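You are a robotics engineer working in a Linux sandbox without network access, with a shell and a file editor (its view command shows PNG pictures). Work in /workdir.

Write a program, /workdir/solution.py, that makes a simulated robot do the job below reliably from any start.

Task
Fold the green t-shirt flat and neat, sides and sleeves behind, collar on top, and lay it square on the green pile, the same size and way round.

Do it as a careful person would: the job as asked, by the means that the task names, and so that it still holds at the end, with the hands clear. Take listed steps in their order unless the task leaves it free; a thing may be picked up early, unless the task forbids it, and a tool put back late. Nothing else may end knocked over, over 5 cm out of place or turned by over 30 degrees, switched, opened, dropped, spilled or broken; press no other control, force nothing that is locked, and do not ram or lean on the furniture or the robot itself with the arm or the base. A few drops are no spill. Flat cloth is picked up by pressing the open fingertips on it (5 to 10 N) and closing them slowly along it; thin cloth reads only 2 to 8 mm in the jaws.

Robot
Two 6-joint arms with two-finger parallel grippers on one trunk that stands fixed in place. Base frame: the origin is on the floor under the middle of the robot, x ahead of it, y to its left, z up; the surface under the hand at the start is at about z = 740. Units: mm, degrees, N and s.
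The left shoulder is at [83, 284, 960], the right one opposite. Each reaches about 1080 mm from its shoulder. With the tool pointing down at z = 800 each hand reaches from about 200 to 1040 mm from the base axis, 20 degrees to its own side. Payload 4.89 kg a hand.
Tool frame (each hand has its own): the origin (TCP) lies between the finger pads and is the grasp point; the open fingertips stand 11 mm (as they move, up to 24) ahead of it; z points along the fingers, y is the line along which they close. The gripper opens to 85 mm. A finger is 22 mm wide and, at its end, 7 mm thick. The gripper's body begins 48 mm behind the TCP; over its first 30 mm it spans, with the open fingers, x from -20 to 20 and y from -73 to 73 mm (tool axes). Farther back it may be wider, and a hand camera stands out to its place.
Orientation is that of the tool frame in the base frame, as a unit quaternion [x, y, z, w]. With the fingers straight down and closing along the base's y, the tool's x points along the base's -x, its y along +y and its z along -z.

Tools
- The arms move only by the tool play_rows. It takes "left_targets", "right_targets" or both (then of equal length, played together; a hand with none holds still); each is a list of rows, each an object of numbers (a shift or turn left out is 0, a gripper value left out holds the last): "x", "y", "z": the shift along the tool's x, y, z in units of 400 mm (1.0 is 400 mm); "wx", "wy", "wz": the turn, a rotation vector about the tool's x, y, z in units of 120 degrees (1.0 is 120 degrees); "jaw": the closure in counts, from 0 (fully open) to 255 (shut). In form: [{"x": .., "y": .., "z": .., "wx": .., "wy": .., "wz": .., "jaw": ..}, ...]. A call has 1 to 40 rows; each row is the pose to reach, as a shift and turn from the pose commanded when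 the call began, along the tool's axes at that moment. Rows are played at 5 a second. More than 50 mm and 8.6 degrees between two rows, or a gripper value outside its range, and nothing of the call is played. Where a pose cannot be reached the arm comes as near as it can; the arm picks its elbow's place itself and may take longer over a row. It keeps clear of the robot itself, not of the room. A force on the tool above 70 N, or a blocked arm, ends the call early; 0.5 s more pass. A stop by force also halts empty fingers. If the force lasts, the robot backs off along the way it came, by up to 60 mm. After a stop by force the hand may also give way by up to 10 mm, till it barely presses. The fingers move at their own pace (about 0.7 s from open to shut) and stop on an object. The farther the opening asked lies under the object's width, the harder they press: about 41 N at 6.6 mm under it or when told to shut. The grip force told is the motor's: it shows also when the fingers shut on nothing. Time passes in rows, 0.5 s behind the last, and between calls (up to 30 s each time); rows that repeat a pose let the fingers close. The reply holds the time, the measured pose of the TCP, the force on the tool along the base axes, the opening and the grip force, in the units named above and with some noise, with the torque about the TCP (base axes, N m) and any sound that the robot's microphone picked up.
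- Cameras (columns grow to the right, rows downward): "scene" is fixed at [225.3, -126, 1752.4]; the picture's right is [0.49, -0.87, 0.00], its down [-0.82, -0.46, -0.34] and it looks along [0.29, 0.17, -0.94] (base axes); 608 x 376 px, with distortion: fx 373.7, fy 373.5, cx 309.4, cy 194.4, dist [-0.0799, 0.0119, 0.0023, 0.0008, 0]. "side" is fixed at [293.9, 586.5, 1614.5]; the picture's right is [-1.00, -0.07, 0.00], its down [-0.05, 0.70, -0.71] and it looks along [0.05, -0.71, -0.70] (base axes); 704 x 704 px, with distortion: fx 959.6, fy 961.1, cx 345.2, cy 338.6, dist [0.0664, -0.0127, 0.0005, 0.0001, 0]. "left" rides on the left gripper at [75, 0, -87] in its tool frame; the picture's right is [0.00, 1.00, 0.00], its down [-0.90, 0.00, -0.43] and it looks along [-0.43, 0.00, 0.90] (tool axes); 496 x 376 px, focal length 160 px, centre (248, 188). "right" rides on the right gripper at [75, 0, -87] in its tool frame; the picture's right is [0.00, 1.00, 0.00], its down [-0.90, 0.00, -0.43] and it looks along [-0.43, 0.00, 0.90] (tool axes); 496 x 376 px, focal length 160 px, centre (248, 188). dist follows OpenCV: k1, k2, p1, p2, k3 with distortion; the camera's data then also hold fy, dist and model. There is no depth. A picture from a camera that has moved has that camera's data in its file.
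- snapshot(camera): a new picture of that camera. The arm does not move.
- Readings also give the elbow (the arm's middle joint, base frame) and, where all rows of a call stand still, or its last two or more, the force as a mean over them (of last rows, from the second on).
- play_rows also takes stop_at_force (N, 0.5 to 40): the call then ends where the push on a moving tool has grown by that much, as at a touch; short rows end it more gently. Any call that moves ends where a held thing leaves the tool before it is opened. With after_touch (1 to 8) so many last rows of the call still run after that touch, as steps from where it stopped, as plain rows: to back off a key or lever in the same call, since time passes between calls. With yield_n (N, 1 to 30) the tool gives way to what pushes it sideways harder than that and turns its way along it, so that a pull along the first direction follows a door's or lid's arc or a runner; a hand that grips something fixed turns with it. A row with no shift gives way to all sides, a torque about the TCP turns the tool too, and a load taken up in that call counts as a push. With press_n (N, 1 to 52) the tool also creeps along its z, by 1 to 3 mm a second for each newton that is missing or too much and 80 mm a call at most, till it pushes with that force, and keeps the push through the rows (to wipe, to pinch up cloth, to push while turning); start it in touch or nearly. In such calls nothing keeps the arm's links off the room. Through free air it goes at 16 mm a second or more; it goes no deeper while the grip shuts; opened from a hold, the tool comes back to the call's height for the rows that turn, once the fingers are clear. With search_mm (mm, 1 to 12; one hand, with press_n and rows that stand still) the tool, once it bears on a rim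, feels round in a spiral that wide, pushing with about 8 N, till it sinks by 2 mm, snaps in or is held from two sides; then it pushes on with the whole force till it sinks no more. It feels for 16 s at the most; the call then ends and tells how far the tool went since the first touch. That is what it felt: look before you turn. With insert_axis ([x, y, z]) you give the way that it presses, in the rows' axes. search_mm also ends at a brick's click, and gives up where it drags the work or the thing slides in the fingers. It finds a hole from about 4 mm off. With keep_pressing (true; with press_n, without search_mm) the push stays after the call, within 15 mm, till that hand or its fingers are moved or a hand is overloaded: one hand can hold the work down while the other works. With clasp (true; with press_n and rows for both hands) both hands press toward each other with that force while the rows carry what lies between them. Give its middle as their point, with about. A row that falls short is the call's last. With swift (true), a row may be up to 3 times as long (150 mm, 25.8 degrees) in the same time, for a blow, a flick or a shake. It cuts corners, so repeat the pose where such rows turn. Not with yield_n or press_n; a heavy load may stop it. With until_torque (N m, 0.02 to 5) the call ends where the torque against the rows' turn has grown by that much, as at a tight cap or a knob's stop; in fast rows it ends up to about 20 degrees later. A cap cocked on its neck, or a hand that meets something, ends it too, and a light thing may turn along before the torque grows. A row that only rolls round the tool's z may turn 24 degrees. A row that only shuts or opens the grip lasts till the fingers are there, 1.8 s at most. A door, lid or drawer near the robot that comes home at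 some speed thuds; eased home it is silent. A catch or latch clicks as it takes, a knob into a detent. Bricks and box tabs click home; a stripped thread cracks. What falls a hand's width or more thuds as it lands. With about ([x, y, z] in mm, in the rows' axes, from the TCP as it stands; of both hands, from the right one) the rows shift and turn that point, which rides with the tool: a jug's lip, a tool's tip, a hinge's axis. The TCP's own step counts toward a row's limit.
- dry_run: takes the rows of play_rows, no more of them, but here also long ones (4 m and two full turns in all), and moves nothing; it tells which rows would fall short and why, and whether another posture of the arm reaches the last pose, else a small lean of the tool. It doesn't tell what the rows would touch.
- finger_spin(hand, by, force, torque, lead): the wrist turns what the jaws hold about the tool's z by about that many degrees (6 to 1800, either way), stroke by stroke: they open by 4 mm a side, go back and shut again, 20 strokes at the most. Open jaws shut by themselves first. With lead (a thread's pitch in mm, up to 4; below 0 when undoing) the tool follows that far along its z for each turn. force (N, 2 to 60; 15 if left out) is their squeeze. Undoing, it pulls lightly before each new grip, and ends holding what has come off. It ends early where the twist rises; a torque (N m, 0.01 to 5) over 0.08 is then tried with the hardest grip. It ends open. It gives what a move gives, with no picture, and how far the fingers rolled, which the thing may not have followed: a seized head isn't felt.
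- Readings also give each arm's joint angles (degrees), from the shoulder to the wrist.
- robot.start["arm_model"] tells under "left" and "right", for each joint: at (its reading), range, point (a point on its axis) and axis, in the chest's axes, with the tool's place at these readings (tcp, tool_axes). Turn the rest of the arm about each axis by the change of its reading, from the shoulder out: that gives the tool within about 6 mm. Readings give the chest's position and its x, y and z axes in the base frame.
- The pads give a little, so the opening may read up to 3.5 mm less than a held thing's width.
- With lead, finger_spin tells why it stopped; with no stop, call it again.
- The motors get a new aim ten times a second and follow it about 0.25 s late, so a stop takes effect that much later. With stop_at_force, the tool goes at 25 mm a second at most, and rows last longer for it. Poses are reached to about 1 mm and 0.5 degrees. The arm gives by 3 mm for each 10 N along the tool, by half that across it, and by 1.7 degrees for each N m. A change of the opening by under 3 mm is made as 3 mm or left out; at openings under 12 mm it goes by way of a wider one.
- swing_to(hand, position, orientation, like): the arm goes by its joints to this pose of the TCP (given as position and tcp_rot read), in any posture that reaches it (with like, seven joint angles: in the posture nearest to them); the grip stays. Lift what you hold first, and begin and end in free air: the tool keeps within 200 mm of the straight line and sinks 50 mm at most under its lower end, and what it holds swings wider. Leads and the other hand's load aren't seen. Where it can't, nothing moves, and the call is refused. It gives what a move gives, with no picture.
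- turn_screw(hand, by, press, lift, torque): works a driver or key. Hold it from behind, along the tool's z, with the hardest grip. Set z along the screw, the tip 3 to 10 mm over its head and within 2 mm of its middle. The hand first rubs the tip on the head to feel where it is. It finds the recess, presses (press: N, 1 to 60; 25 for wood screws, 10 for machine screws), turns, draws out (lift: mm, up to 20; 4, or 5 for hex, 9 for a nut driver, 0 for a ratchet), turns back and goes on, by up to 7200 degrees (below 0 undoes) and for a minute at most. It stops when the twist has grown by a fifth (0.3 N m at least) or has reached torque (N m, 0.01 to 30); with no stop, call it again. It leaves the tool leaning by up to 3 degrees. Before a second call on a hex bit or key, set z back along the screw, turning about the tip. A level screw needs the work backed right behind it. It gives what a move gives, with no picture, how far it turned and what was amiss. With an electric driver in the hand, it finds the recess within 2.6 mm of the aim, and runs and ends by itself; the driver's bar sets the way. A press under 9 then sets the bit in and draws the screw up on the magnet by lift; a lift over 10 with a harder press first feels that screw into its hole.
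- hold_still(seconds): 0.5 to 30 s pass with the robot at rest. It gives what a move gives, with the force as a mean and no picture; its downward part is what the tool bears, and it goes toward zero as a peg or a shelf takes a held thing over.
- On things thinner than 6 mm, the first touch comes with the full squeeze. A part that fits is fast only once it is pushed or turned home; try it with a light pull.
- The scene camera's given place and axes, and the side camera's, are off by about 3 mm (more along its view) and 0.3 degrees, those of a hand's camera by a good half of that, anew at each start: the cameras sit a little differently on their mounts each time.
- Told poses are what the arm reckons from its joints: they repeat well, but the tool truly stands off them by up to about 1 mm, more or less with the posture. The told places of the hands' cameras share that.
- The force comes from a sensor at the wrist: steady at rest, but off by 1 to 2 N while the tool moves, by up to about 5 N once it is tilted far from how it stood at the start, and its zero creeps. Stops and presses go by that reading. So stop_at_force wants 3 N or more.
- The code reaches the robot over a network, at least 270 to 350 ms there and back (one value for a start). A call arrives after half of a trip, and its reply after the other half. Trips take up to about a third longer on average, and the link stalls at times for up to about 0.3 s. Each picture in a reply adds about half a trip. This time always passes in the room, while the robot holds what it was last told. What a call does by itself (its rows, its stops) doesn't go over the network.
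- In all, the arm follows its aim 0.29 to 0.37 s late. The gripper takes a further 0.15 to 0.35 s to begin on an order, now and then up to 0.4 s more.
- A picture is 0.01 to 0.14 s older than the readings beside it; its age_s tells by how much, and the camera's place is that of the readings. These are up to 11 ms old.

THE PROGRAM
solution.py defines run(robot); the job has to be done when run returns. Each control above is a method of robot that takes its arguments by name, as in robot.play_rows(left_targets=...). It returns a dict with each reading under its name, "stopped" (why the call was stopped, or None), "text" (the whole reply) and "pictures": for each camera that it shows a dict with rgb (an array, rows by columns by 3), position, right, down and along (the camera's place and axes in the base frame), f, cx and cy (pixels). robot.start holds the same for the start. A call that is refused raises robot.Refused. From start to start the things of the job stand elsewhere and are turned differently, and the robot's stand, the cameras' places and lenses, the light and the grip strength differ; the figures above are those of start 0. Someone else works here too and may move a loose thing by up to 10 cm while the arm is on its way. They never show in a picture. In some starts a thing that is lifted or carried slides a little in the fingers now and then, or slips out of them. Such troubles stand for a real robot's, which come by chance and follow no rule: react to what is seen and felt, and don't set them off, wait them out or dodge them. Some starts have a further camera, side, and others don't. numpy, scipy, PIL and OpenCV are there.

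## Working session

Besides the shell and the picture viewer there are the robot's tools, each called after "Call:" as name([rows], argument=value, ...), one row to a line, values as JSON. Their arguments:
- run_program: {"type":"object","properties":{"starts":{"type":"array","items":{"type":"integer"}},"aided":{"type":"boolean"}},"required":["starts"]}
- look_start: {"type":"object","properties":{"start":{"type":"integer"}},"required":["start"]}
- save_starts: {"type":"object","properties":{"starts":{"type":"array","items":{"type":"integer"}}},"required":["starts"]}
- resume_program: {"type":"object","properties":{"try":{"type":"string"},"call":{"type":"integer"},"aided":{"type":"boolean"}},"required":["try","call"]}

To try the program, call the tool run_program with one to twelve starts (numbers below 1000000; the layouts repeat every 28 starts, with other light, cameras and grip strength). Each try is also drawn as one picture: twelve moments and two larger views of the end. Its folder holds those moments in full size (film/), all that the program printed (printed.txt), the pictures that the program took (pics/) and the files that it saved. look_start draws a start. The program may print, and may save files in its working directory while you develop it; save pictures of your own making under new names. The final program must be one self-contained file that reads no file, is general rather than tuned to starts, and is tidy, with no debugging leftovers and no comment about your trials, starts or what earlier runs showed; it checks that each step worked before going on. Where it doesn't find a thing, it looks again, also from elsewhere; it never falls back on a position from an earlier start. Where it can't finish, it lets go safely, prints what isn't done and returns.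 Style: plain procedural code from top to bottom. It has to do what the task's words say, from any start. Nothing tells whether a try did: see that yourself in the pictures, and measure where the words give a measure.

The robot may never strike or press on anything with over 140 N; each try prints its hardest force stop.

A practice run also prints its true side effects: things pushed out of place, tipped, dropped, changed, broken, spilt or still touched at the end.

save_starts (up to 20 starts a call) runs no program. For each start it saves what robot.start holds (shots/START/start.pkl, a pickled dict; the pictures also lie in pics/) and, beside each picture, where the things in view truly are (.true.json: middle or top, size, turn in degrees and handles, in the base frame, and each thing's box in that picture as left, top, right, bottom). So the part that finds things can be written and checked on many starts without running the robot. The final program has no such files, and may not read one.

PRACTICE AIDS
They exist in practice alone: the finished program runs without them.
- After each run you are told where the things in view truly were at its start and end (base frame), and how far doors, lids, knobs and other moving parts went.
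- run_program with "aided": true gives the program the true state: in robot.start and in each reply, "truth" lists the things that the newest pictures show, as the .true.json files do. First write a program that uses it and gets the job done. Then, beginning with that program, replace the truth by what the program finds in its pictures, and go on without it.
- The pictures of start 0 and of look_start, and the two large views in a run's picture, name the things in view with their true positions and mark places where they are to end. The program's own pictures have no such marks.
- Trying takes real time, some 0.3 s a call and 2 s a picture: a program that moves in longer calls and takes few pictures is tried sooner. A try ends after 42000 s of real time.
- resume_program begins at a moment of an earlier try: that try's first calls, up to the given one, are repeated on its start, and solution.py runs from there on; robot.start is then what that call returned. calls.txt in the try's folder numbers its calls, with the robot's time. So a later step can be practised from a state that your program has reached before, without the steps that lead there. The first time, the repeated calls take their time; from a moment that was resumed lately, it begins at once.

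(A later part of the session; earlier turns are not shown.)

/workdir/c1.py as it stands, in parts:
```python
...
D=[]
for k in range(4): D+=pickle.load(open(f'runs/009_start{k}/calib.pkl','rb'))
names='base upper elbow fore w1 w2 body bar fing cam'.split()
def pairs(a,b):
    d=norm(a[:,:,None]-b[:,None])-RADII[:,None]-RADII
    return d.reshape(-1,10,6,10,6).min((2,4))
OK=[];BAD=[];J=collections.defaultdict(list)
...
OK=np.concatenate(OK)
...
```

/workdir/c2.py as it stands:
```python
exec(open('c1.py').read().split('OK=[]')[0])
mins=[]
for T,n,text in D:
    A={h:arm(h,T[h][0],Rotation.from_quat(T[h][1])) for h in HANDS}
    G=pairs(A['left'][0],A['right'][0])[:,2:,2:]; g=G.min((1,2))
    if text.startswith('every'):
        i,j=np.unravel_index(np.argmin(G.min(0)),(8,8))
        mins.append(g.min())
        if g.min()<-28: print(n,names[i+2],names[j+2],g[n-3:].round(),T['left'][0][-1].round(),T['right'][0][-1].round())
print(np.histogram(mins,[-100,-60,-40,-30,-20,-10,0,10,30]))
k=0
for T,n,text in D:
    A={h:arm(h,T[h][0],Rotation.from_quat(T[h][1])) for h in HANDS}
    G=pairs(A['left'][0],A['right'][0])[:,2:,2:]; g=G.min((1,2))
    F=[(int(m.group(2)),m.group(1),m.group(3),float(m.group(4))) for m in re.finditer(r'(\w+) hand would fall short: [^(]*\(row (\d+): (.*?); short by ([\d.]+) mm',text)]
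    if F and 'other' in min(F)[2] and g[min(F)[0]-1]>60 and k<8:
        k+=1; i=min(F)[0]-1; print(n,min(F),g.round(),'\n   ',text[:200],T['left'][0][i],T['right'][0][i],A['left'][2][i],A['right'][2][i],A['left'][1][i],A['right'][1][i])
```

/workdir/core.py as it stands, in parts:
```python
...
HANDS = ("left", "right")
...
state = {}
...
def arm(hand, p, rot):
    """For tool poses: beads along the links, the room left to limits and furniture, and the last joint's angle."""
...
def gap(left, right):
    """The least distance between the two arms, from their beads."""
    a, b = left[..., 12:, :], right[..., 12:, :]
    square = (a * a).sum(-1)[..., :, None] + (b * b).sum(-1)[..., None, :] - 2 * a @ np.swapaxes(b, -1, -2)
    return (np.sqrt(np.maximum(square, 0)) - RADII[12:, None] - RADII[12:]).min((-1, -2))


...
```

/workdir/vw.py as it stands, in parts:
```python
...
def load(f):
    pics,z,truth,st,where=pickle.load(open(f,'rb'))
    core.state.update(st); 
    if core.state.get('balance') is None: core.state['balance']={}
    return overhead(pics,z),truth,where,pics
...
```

View /workdir/pics/m1.png

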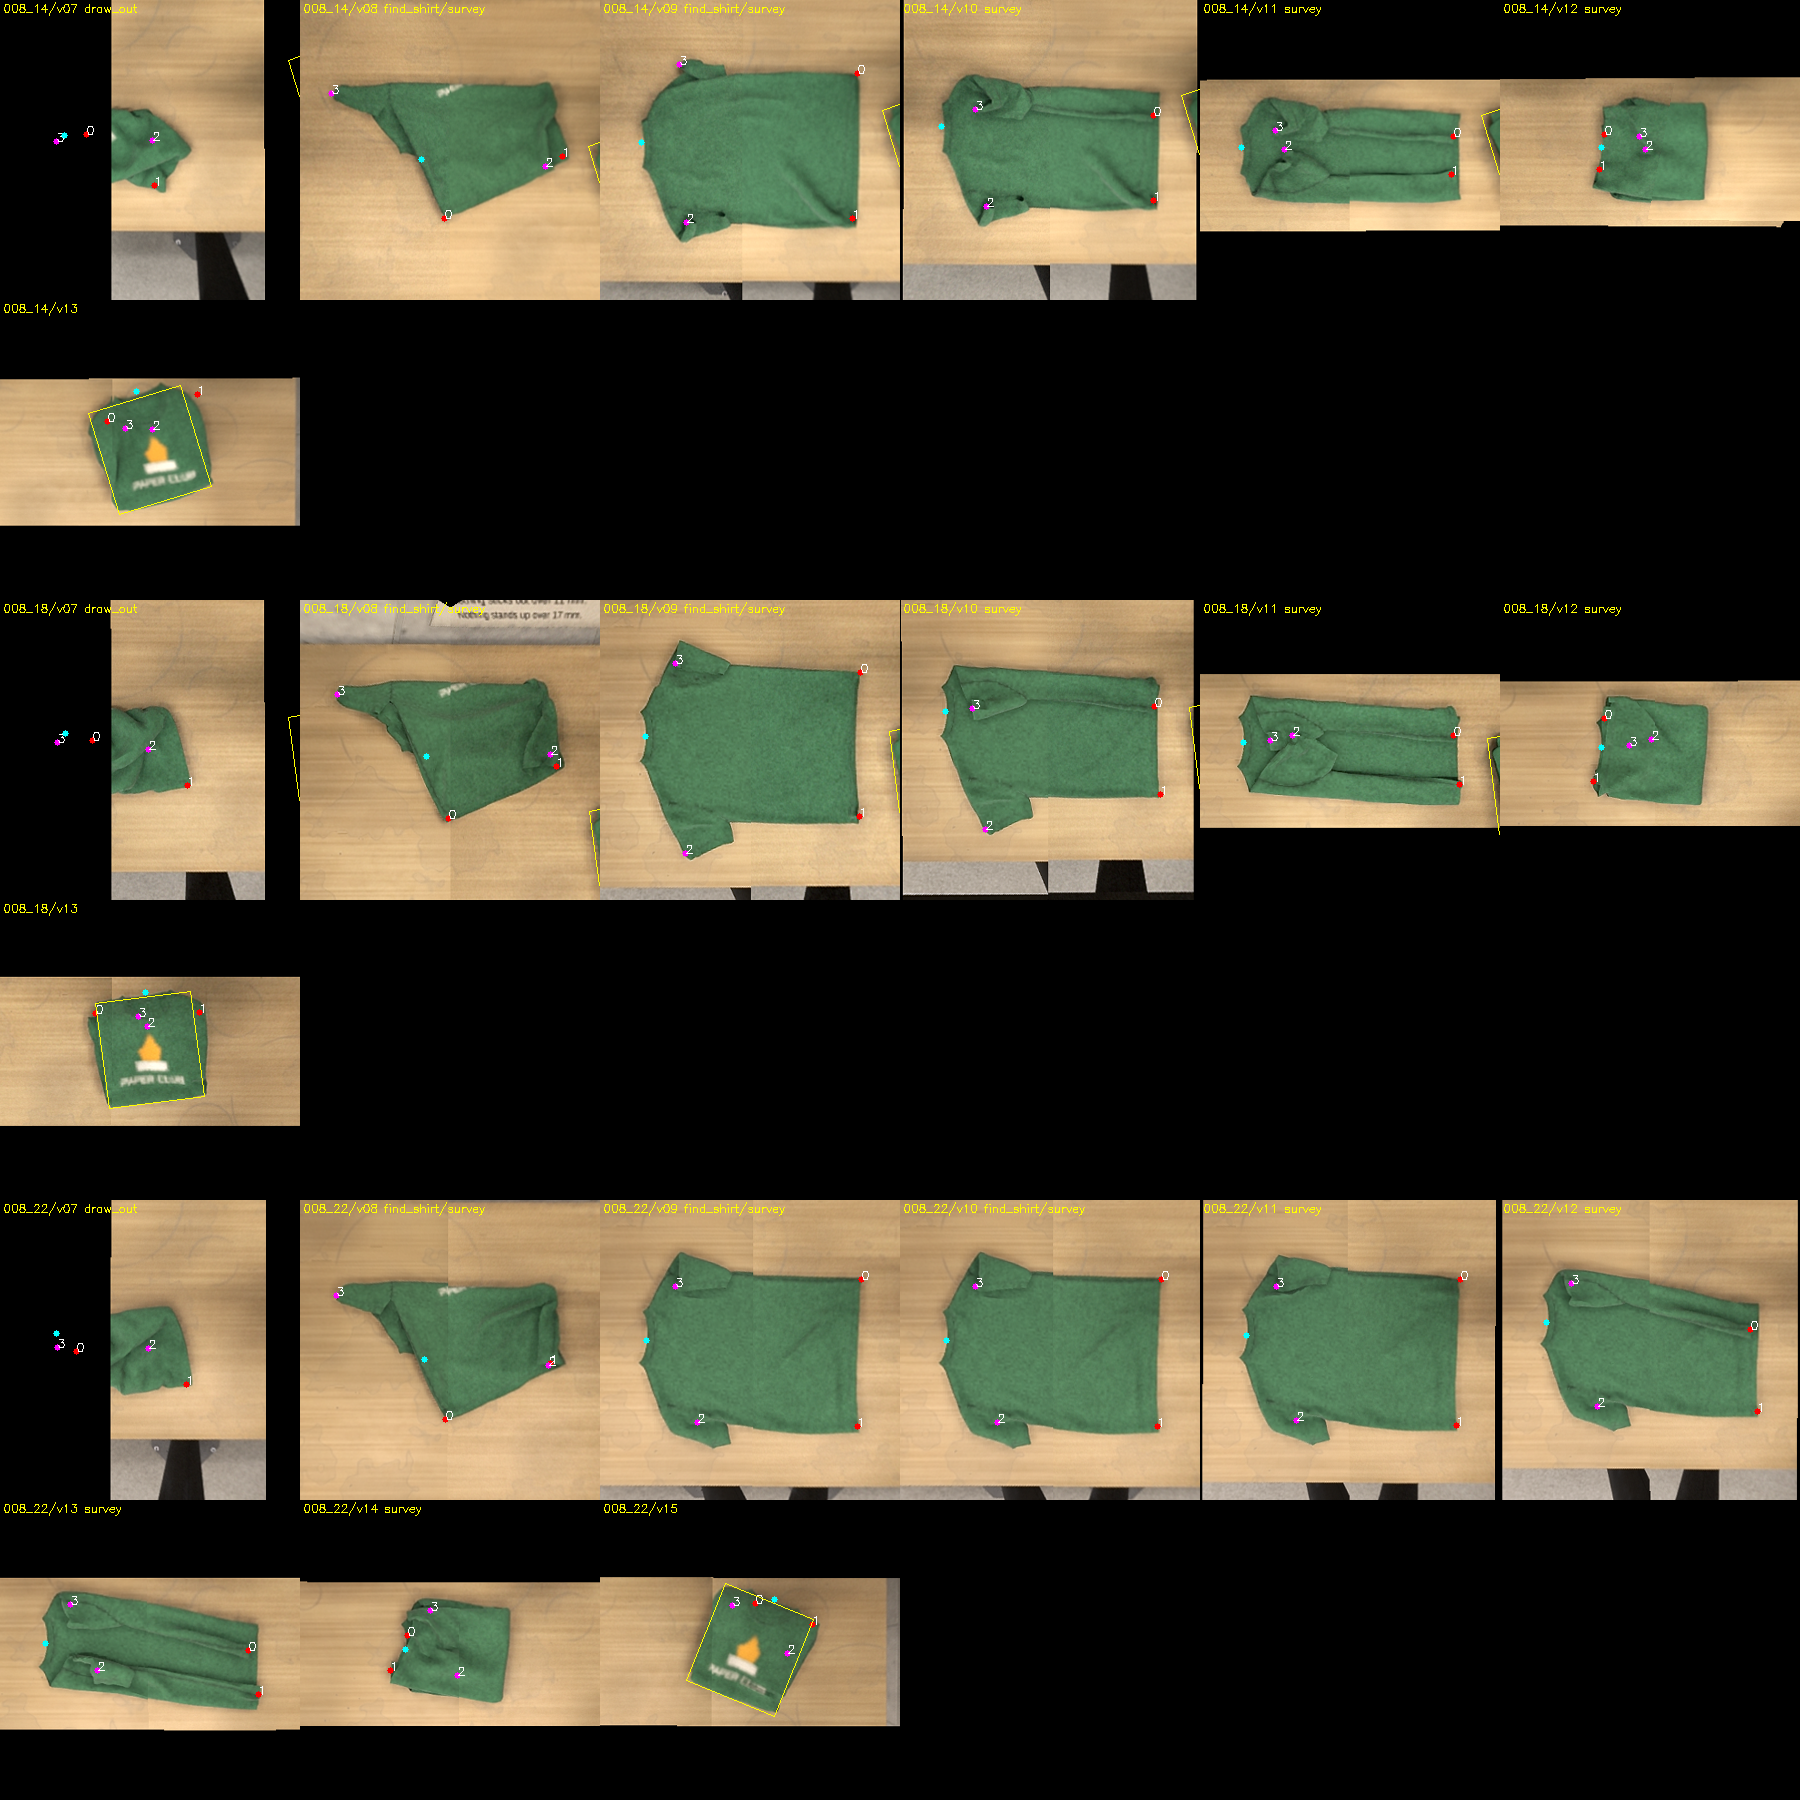

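```bash
cd /workdir; python3 c2.py | tail -17 | cut -c1-420; for k in 12 16 19 23; do grep -B3 -A1 'other arm' runs/008_start$k/log.txt | cut -c1-260 | head -12; done
```

```text
14 (12, 'right', 'the arm would meet the other arm', 4.0) [371. 389. 429. 480. 454. 404. 346. 295. 238. 179. 120.  63.  20.   3.   3.   4.   0.  -2.  -6.  -8. -11. -13. -13. -15. -16. -16. -15. -13.] 
    left hand would fall short: row 13, 14, 15, 16, 17, 18, 19, 20, 21, 22, 23, 24, 25, 26, 27, 28 (row 13: the arm would meet the other arm; short by 27.0 mm and 345.0 degrees; another posture of the arm [ 773.  658. 1147.] [ 399.  317. 1146.] 141.69891649513718 -39.07581775681161 48.834527129151866 129.9952292659645
13 (11, 'right', 'the arm would meet the other arm', 32.0) [370. 386. 422. 460. 428. 366. 302. 244. 198. 168. 163. 149. 142. 131. 120. 110.  99.  89.  78.  67.  57.  46.  36.  25.  15.   4.  -6.] 
    left hand would fall short: row 26 (row 26: the arm would meet the other arm; short by 5.0 mm and 0.0 degrees; another posture of the arm reaches the last pose)
right hand would fall short: row 11, 12 [575. 415. 826.] [252. 282. 824.] 140.37970646435704 -75.13773243030113 82.86088060692887 33.14736842105265
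12 (11, 'right', 'the arm would meet the other arm', 21.0) [367. 380. 415. 456. 428. 362. 299. 235. 185. 158. 158. 144. 134. 124. 114. 104.  95.  85.  76.  67.  58.  49.  41.  32.  24.  15.] 
    right hand would fall short: row 11, 12, 13, 14, 15, 16, 17, 18, 19 (row 11: the arm would meet the other arm; short by 21.0 mm and 2.0 degrees; no clear posture reaches the last pose from here; it do [528. 353. 806.] [216. 263. 806.] 70.3439912981048 8.073781935905181 79.59227370960025 5.1296987040248325
14 (10, 'right', 'the arm would meet the other arm', 4.0) [366. 372. 398. 436. 427. 382. 324. 271. 225. 190. 168. 163. 140. 131. 118. 105.  92.  79.  66.  53.  39.  26.  13.   0. -12. -25. -37. -48.] 
    left hand would fall short: row 14, 15, 16, 17, 18, 19, 20, 21, 22, 23, 24, 25, 26, 27, 28 (row 14: joint 6 at its end (1 is at the shoulder); short by 2.0 mm and 38.0 degrees; another posture of the  [483. 523. 906.] [234. 179. 906.] 101.10042394856345 -124.34079027887833 124.70002948808826 53.72631310113093
12 (10, 'right', 'the arm would meet the other arm', 72.0) [364. 374. 413. 434. 376. 297. 226. 162. 112.  85.  88.  94.  95.  96.  88.  80.  73.  67.  61.  55.  45.  36.  28.  21.  15.  11.] 
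    left hand would fall short: row 11 (row 11: the arm would meet the other arm; short by 11.0 mm and 7.0 degrees; another posture of the arm reaches the last pose)
right hand would fall short: row 10, 1 [497. 504. 948.] [193. 242. 949.] 58.49774832534595 -62.34493709112889 127.82758900098003 96.35365290424386
15 (13, 'left', 'the arm would meet the other arm', 9.0) [366. 369. 387. 415. 445. 433. 398. 354. 316. 283. 244. 202. 167. 146. 138. 128. 116. 102.  87.  73.  59.  45.  31.  17.   3. -10. -23. -35. -46.] 
    left hand would fall short: row 13, 14, 15, 16, 17, 18, 19, 20, 21, 22, 23, 24, 25, 26, 27, 28, 29 (row 13: the arm would meet the other arm; short by 9.0 mm and 6.0 degrees; another posture of the ar [477. 515. 821.] [215. 250. 821.] 139.62002752314157 -151.88330456383903 85.13991743057528 6.254986796423992
11 (11, 'right', 'the arm would meet the other arm', 13.0) [366. 377. 409. 447. 422. 368. 317. 277. 240. 202. 186. 171. 155. 139. 123. 107.  90.  75.  59.  43.  27.  12.  -3. -18. -31.] 
    left hand would fall short: row 15, 16 (row 15: the arm would meet the other arm; short by 5.0 mm and 0.0 degrees; another posture of the arm reaches the last pose)
right hand would fall short: row 11 [454. 565. 794.] [216. 249. 795.] -89.82180298153773 -162.7299563471443 68.0 3.602631789947509
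#59 [2747s] lay_by_hem/hang_and_lay t=119.0 l [898.4, -23.7, 963.5] F[-2.1, 0.5, -0.2] o3.2 r [554.6, -3.0, 962.5] F[2.9, 0.4, 0.1] o2.9 gap 93
    ! ['left hand out of reach, approached as far as the arm can: row 4 (row 4: joint 3 at its end (1 is at the shoulder); short by 6.0 mm and 0.0 degrees)', "stopped in row 4 (left hand): the force on the tool changed by as much as was asked; the commanded po
#60 [2856s] lay_by_hem/hang_and_lay/carry t=123.3 l [889.2, 488.1, 1251.3] F[-2.1, 1.9, 2.6] o2.9 r [549.7, 467.3, 1239.1] F[3.7, -0.6, -1.2] o2.9 gap 19
    ! ['right hand out of reach, approached as far as the arm can: row 17 (row 17: the arm would meet the other arm; short by 9.0 mm and 2.0 degrees)']
#62 [2896s] lay_by_hem/hang_and_lay/carry t=124.8 l [888.4, 488.1, 1250.2] F[-1.1, 2.1, 2.6] o2.9 r [550.5, 457.4, 1231.7] F[3.6, -0.4, -0.6] o2.9 gap 24
    ! ['left hand out of reach, approached as far as the arm can: row 1 (row 1: the arm would meet the other arm; short by 12.0 mm and 2.0 degrees)']
#63 [2947s] lay_by_hem/hang_and_lay/let_go t=126.5 l [889.9, 487.3, 1250.2] F[-0.2, 2.0, 2.6] o32.0 r [550.3, 457.4, 1232.1] F[1.7, -0.5, -0.5] o31.7 gap 23
#38 [1774s] lay_by_hem/hang_and_lay t=80.8 l [633.8, 233.3, 963.3] F[0.5, -2.2, -0.4] o3.5 r [776.6, -75.0, 963.4] F[-1.2, 2.0, 0.6] o3.5 gap 193
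    ! ["stopped in row 5 (left hand): the force on the tool changed by as much as was asked; the commanded pose now lies on the row's line, as far along as the tool got"]
#39 [1968s] lay_by_hem/hang_and_lay/carry t=85.9 l [710.1, 551.7, 1251.1] F[-1.5, -0.2, -0.4] o3.5 r [414.0, 428.4, 1248.0] F[3.3, -1.5, 1.1] o3.2 gap 34
    ! ['right hand out of reach, approached as far as the arm can: row 21 (row 21: the arm would meet the other arm; short by 11.0 mm and 3.0 degrees)']
#41 [2171s] lay_by_hem/hang_and_lay/carry t=91.7 l [716.8, -46.5, 774.7] F[-1.2, 0.4, 0.1] o3.5 r [390.5, -46.6, 775.5] F[0.8, 0.6, 1.3] o3.2 gap 132
--
#51 [2643s] lay_by_hem/hang_and_lay t=113.9 l [732.0, 6.6, 962.1] F[-3.5, 0.0, -0.2] o2.9 r [374.3, 7.6, 964.4] F[3.1, 0.0, 0.2] o3.2 gap 92
    ! ["stopped in row 5 (right hand): the force on the tool changed by as much as was asked; the commanded pose now lies on the row's line, as far along as the tool got"]
#52 [2749s] lay_by_hem/hang_and_lay/carry t=117.4 l [725.8, 380.6, 1269.1] F[-2.4, -0.3, -0.4] o2.9 r [385.5, 291.9, 1271.3] F[2.8, 0.1, 0.3] o3.2 gap 12
    ! ['right hand out of reach, approached as far as the arm can: row 13 (row 13: the arm would meet the other arm; short by 18.0 mm and 4.0 degrees)']
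#54 [2795s] lay_by_hem/hang_and_lay/carry t=119.0 l [724.7, 389.8, 1254.8] F[-3.0, -0.7, -0.6] o2.9 r [386.3, 292.1, 1268.1] F[3.4, 0.3, 0.4] o3.2 gap 23
    ! ['right hand out of reach, approached as far as the arm can: row 1 (row 1: the arm would meet the other arm; short by 14.0 mm and 1.0 degrees)']
    ! ["stopped in row 4 (right hand): the force on the tool changed by as much as was asked; the commanded pose now lies on the row's line, as far along as the tool got"]
#39 [2261s] lay_by_hem/hang_and_lay/carry t=91.2 l [715.2, 448.6, 1250.5] F[-1.8, -1.4, -0.9] o2.8 r [393.9, 348.6, 1251.0] F[0.4, -0.4, -1.4] o2.0 gap 23
#41 [2318s] lay_by_hem/hang_and_lay/carry t=92.9 l [714.9, 436.5, 1240.6] F[-1.3, -1.0, -0.1] o2.8 r [394.5, 344.7, 1248.0] F[0.2, -0.5, -1.0] o2.0 gap 27
    ! ['right hand out of reach, approached as far as the arm can: row 1 (row 1: the arm would meet the other arm; short by 9.0 mm and 2.0 degrees)']
#42 [2383s] lay_by_hem/hang_and_lay/let_go t=94.5 l [715.7, 436.6, 1241.2] F[-0.9, -0.3, -0.7] o23.5 r [394.4, 344.7, 1248.0] F[-0.7, -0.6, -1.0] o23.2 gap 24
--
#74 [4166s] lay_by_hem/hang_and_lay t=168.1 l [658.5, 149.6, 962.7] F[0.6, -2.4, 0.2] o2.0 r [785.2, -187.6, 962.5] F[-0.7, 2.4, 0.0] o1.5 gap 214
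    ! ["stopped in row 6 (right hand): the force on the tool changed by as much as was asked; the commanded pose now lies on the row's line, as far along as the tool got"]
#75 [4328s] lay_by_hem/hang_and_lay/carry t=173.1 l [719.7, 447.8, 1251.5] F[-1.5, -1.5, -0.3] o2.0 r [395.0, 331.4, 1252.8] F[0.7, -0.3, -1.5] o1.5 gap 27
    ! ['right hand out of reach, approached as far as the arm can: row 20 (row 20: the arm would meet the other arm; short by 15.0 mm and 3.0 degrees)']
#77 [4381s] lay_by_hem/hang_and_lay/carry t=175.0 l [720.3, 411.4, 1221.7] F[-0.9, -1.0, -0.5] o2.0 r [393.8, 320.0, 1240.1] F[0.0, 0.1, -0.7] o1.5 gap 29
    ! ['right hand out of reach, approached as far as the arm can: row 2 (row 2: the arm would meet the other arm; short by 24.0 mm and 6.0 degrees)']
#38 [2012s] lay_by_hem/hang_and_lay t=86.8 l [640.8, 107.6, 962.9] F[0.8, -2.3, -0.5] o1.6 r [788.1, -210.1, 962.0] F[-0.8, 2.3, -1.0] o2.3 gap 203
    ! ["stopped in row 5 (right hand): the force on the tool changed by as much as was asked; the commanded pose now lies on the row's line, as far along as the tool got"]
#39 [2181s] lay_by_hem/hang_and_lay/carry t=92.1 l [712.5, 373.9, 1254.5] F[-0.3, 0.5, 0.1] o1.6 r [406.6, 304.3, 1257.2] F[0.1, 0.6, -1.1] o2.3 gap 42
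    ! ['right hand out of reach, approached as far as the arm can: row 20 (row 20: the arm would meet the other arm; short by 26.0 mm and 4.0 degrees)']
#41 [2241s] lay_by_hem/hang_and_lay/carry t=94.0 l [724.9, 346.3, 1231.3] F[-0.2, 0.0, -0.2] o1.6 r [412.1, 291.1, 1224.4] F[0.6, 0.8, -0.9] o2.3 gap 43
    ! ['left hand out of reach, approached as far as the arm can: row 2 (row 2: the arm would meet the other arm; short by 15.0 mm and 1.0 degrees)']
#42 [2312s] lay_by_hem/hang_and_lay/let_go t=96.0 l [724.6, 346.7, 1231.3] F[0.1, 0.5, 0.2] o23.6 r [411.6, 291.1, 1224.8] F[0.2, 0.6, -0.7] o23.6 gap 43
```

```bash
cd /workdir; cat > c3.py <<'E'
exec(open('c1.py').read().split('OK=[]')[0])
R=collections.defaultdict(list); OK=[]
for T,n,text in D:
    A={h:arm(h,T[h][0],Rotation.from_quat(T[h][1])) for h in HANDS}
    G=pairs(A['left'][0],A['right'][0])
    F=[(int(m.group(2)),m.group(1),m.group(3),float(m.group(4))) for m in re.finditer(r'(\w+) hand would fall short: [^(]*\(row (\d+): (.*?); short by ([\d.]+) mm',text)]
    if F and 'other' in min(F)[2]:
        r=min(F)[0]-1; g=G[r]; i,j=np.unravel_index(np.argmin(g),(10,10)); R[(names[i],names[j])].append((round(g.min()),round(min(F)[3]),min(F)[1][0]+'*'*(r>n)))
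for k,v in sorted(R.items()): print(k,' '.join('%d(%d%s)'%x for x in sorted(v)))
E
python3 c3.py | cut -c1-700; python3 - <<'E'
import pickle,json
s=pickle.load(open('/workdir/shots/0/start.pkl','rb'))
print(json.dumps(s['arm_model']['left'])[:1500])
E
```

```text
('bar', 'upper') 23(21l)
('body', 'bar') 1(7l*)
('body', 'body') -17(5l*) -17(7l*) -16(3l*)
('body', 'cam') -19(7l*)
('body', 'w2') -19(8l*) -14(4l*) -13(3l*) -4(3l*)
('cam', 'body') -36(3l*) -30(5l*) -27(6l*)
('cam', 'upper') 11(23l) 18(7l)
('elbow', 'bar') -19(27l) 44(20r)
('elbow', 'body') -29(12l) -12(18l) 13(11l) 14(36r) 17(4l)
('elbow', 'cam') 17(4l) 43(14r)
('elbow', 'w2') 10(9r*) 24(4l)
('fore', 'bar') 18(5r*)
('fore', 'body') 1(5r*)
('upper', 'bar') -15(16l) -11(24l) -9(56r) 0(42r) 3(5l) 3(48r) 6(6l) 8(24r) 11(8l) 14(26r) 24(8r*) 26(22r) 28(13r) 29(4r) 30(7r*) 36(3r)
('upper', 'body') -33(53r) -30(72r) -22(23l) -19(70r) -17(21r) -13(20r) -12(81r) -10(13l) -9(12l) 1(31r) 4(32r) 4(40r) 5(9r) 5(15l) 7(11l) 9(13r) 9(30r) 12(49r) 14(18r) 15(15r) 19(12r) 21(11r) 21(20r) 29(7l) 38(40r)
('upper', 'cam') -50(89r) -20(75r) -9(55r) 2(25r) 2(27r) 3(48r) 5(33r) 6(26r) 8(9l) 8(22r) 17(13r) 25(4r)
('upper', 'w1') 4(4l)
('upper', 'w2') -8(14r) -2(29r) 10(11r) 11(63r)
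('w1', 'body') -16(5r*) -15(5l*) -7(4l)
('w1', 'w2') -17(5l*)
('w2', 'bar') 1(4l*) 4(5r)
('w2', 'body') -24(8l) -20(8r*) -20(8r*) -19(7r*) -18(5l*) -18(5l*) -17(4l*) -16(4l*) -16(7l*) -16(7l*) -15(4l*) -15(5l*) -15(5l*) -15(7r*) -14(4l*) -14(5l*) -14(7r*) -13(5r*) -12(4l*) -12(4l*) -12(5l*) -12(5l*) -12(6l*) -11(4l*) -11(4l*) -11(5l*) -11(6l*) -10(3l*) -9(3l*) -9(3l*) -9(4l*) -9(4l*) -3(5r*)
('w2', 'cam') -13(6r*) -13(6r*) -9(17r) -6(3l*) -6(5l*) -2(5l*)
('w2', 'fing') -12(5l*)
('w2', 'upper') 9(6l*) 14(6l*)
('w2', 'w1') -15(4l*)
('w2', 'w2') -23(9r*) -19(7r*) -19(9l*) -18(5r*) -17(4l*) -16(5l*) -16(5l*) -15(3l*) -15(6l*) -15(6l*) -14(4l*) -14(5l*) -13(3l*) -12(4l*) -12(6l*) -12(7l*) -11(4l*) -11(5l*) -11(5l*)
{"at": [-9.6, 6.19, 0.0, 92.0, 98.17, 90.04, -9.71], "range": [[-170.0, 170.0], [-95.0, 112.0], [0.0, 0.0], [2.0, 164.0], [-66.0, 273.0], [-170.0, 170.0], [-175.0, 175.0]], "point": [[60.0, 420.0, 0.0], [83.0, 283.9, 0.0], [83.0, 283.9, 0.0], [106.4, 420.7, 422.5], [488.9, 485.4, 366.7], [510.1, 360.2, 366.7], [608.7, 376.9, 266.7]], "axis": [[0.0, 0.0, -1.0], [-0.1667, 0.986, 0.0], [0.0, 0.0, 0.0], [-0.1667, 0.986, 0.0], [0.1667, -0.986, 0.0], [0.986, 0.1667, -0.0003], [0.0004, -0.0006, 1.0]], "slides": [false, false, false, false, false, false, false], "tcp": [608.6, 377.0, 124.6], "tool_axes": [[-1.0, 0.002, 0.0004], [0.002, 1.0, 0.0006], [-0.0004, 0.0006, -1.0]]}
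```

```bash
cd /workdir; cat > c4.py <<'E'
import pickle,re,collections,numpy as np,core
from core import *
np.set_printoptions(linewidth=200,precision=0,suppress=True)
state['table']=dict(near=100,far=1400,left=950,right=-1050)
for k in range(4):
    D=pickle.load(open(f'runs/009_start{k}/calib.pkl','rb')); s=''
    for T,n,text in D:
        A={h:arm(h,T[h][0],Rotation.from_quat(T[h][1])) for h in HANDS}
        g=gap(A['left'][0],A['right'][0])
        if g.min()<-35: s+='o' if text.startswith('every') else 'x' if 'other' in text else '-'
    print(k,s)
n0=0
for T,n,text in D:
    A={h:arm(h,T[h][0],Rotation.from_quat(T[h][1])) for h in HANDS}
    g=gap(A['left'][0],A['right'][0])
    if g.min()<-45 and 'other' in text and n0<6: n0+=1; print(n,g[n-1:],'\n',re.sub(r'; another[^)]*','',text))
E
python3 c4.py | cut -c1-300
```

```text
0 xxxooxxxoxxoxooxxxoxoxxoxooxxoxoooxxxoxxxx
1 xoxxoxxoooxooxoxxxxxxxxxxxxoxxxxox
2 xooxoxoxoxxoxxxxxoxooxoxoxxxxxoxxxxxx
3 oxoooxxxxxxoxxxxxxxxoooxxxooxxxxxxooxooxxxoo
9 [111.  97.  84.  71.  57.  44.  31.  17.   4.  -9. -22. -35. -48. -61. -72.] 
 left hand would fall short: row 18 (row 18: the arm would meet the other arm; short by 3.0 mm and 0.0 degrees)
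13 [ 40.  30.  20.  10.   0.  -9. -18. -27. -34. -40. -45. -47. -47. -49. -49.] 
 left hand would fall short: row 18 (row 18: the arm would meet the other arm; short by 4.0 mm and 0.0 degrees)
11 [ -7. -18. -28. -39. -49. -59. -68. -74. -74. -70. -74. -84. -89. -78. -75.] 
 left hand would fall short: row 11 (row 11: the arm would meet the other arm; short by 4.0 mm and 0.0 degrees)
13 [100.  86.  73.  60.  47.  35.  22.  11.  -1. -14. -26. -39. -52. -64. -74.] 
 left hand would fall short: row 22 (row 22: the arm would meet the other arm; short by 4.0 mm and 0.0 degrees)
12 [ 70.  59.  48.  37.  27.  16.   6.  -3. -13. -21. -29. -37. -46. -53. -61.] 
 left hand would fall short: row 20 (row 20: the arm would meet the other arm; short by 3.0 mm and 0.0 degrees)
14 [ 60.  49.  39.  29.  18.   8.  -2. -13. -23. -33. -43. -53. -62. -71. -77.] 
 left hand would fall short: row 14, 15, 16, 17, 18, 19, 20, 21, 22, 23, 24, 25, 26, 27, 28 (row 14: joint 6 at its end (1 is at the shoulder); short by 2.0 mm and 16.0 degrees)
right hand would fall short: row 26 (row 26: the arm would meet the other arm; short by 5.0 mm and 0.0 degrees)
```

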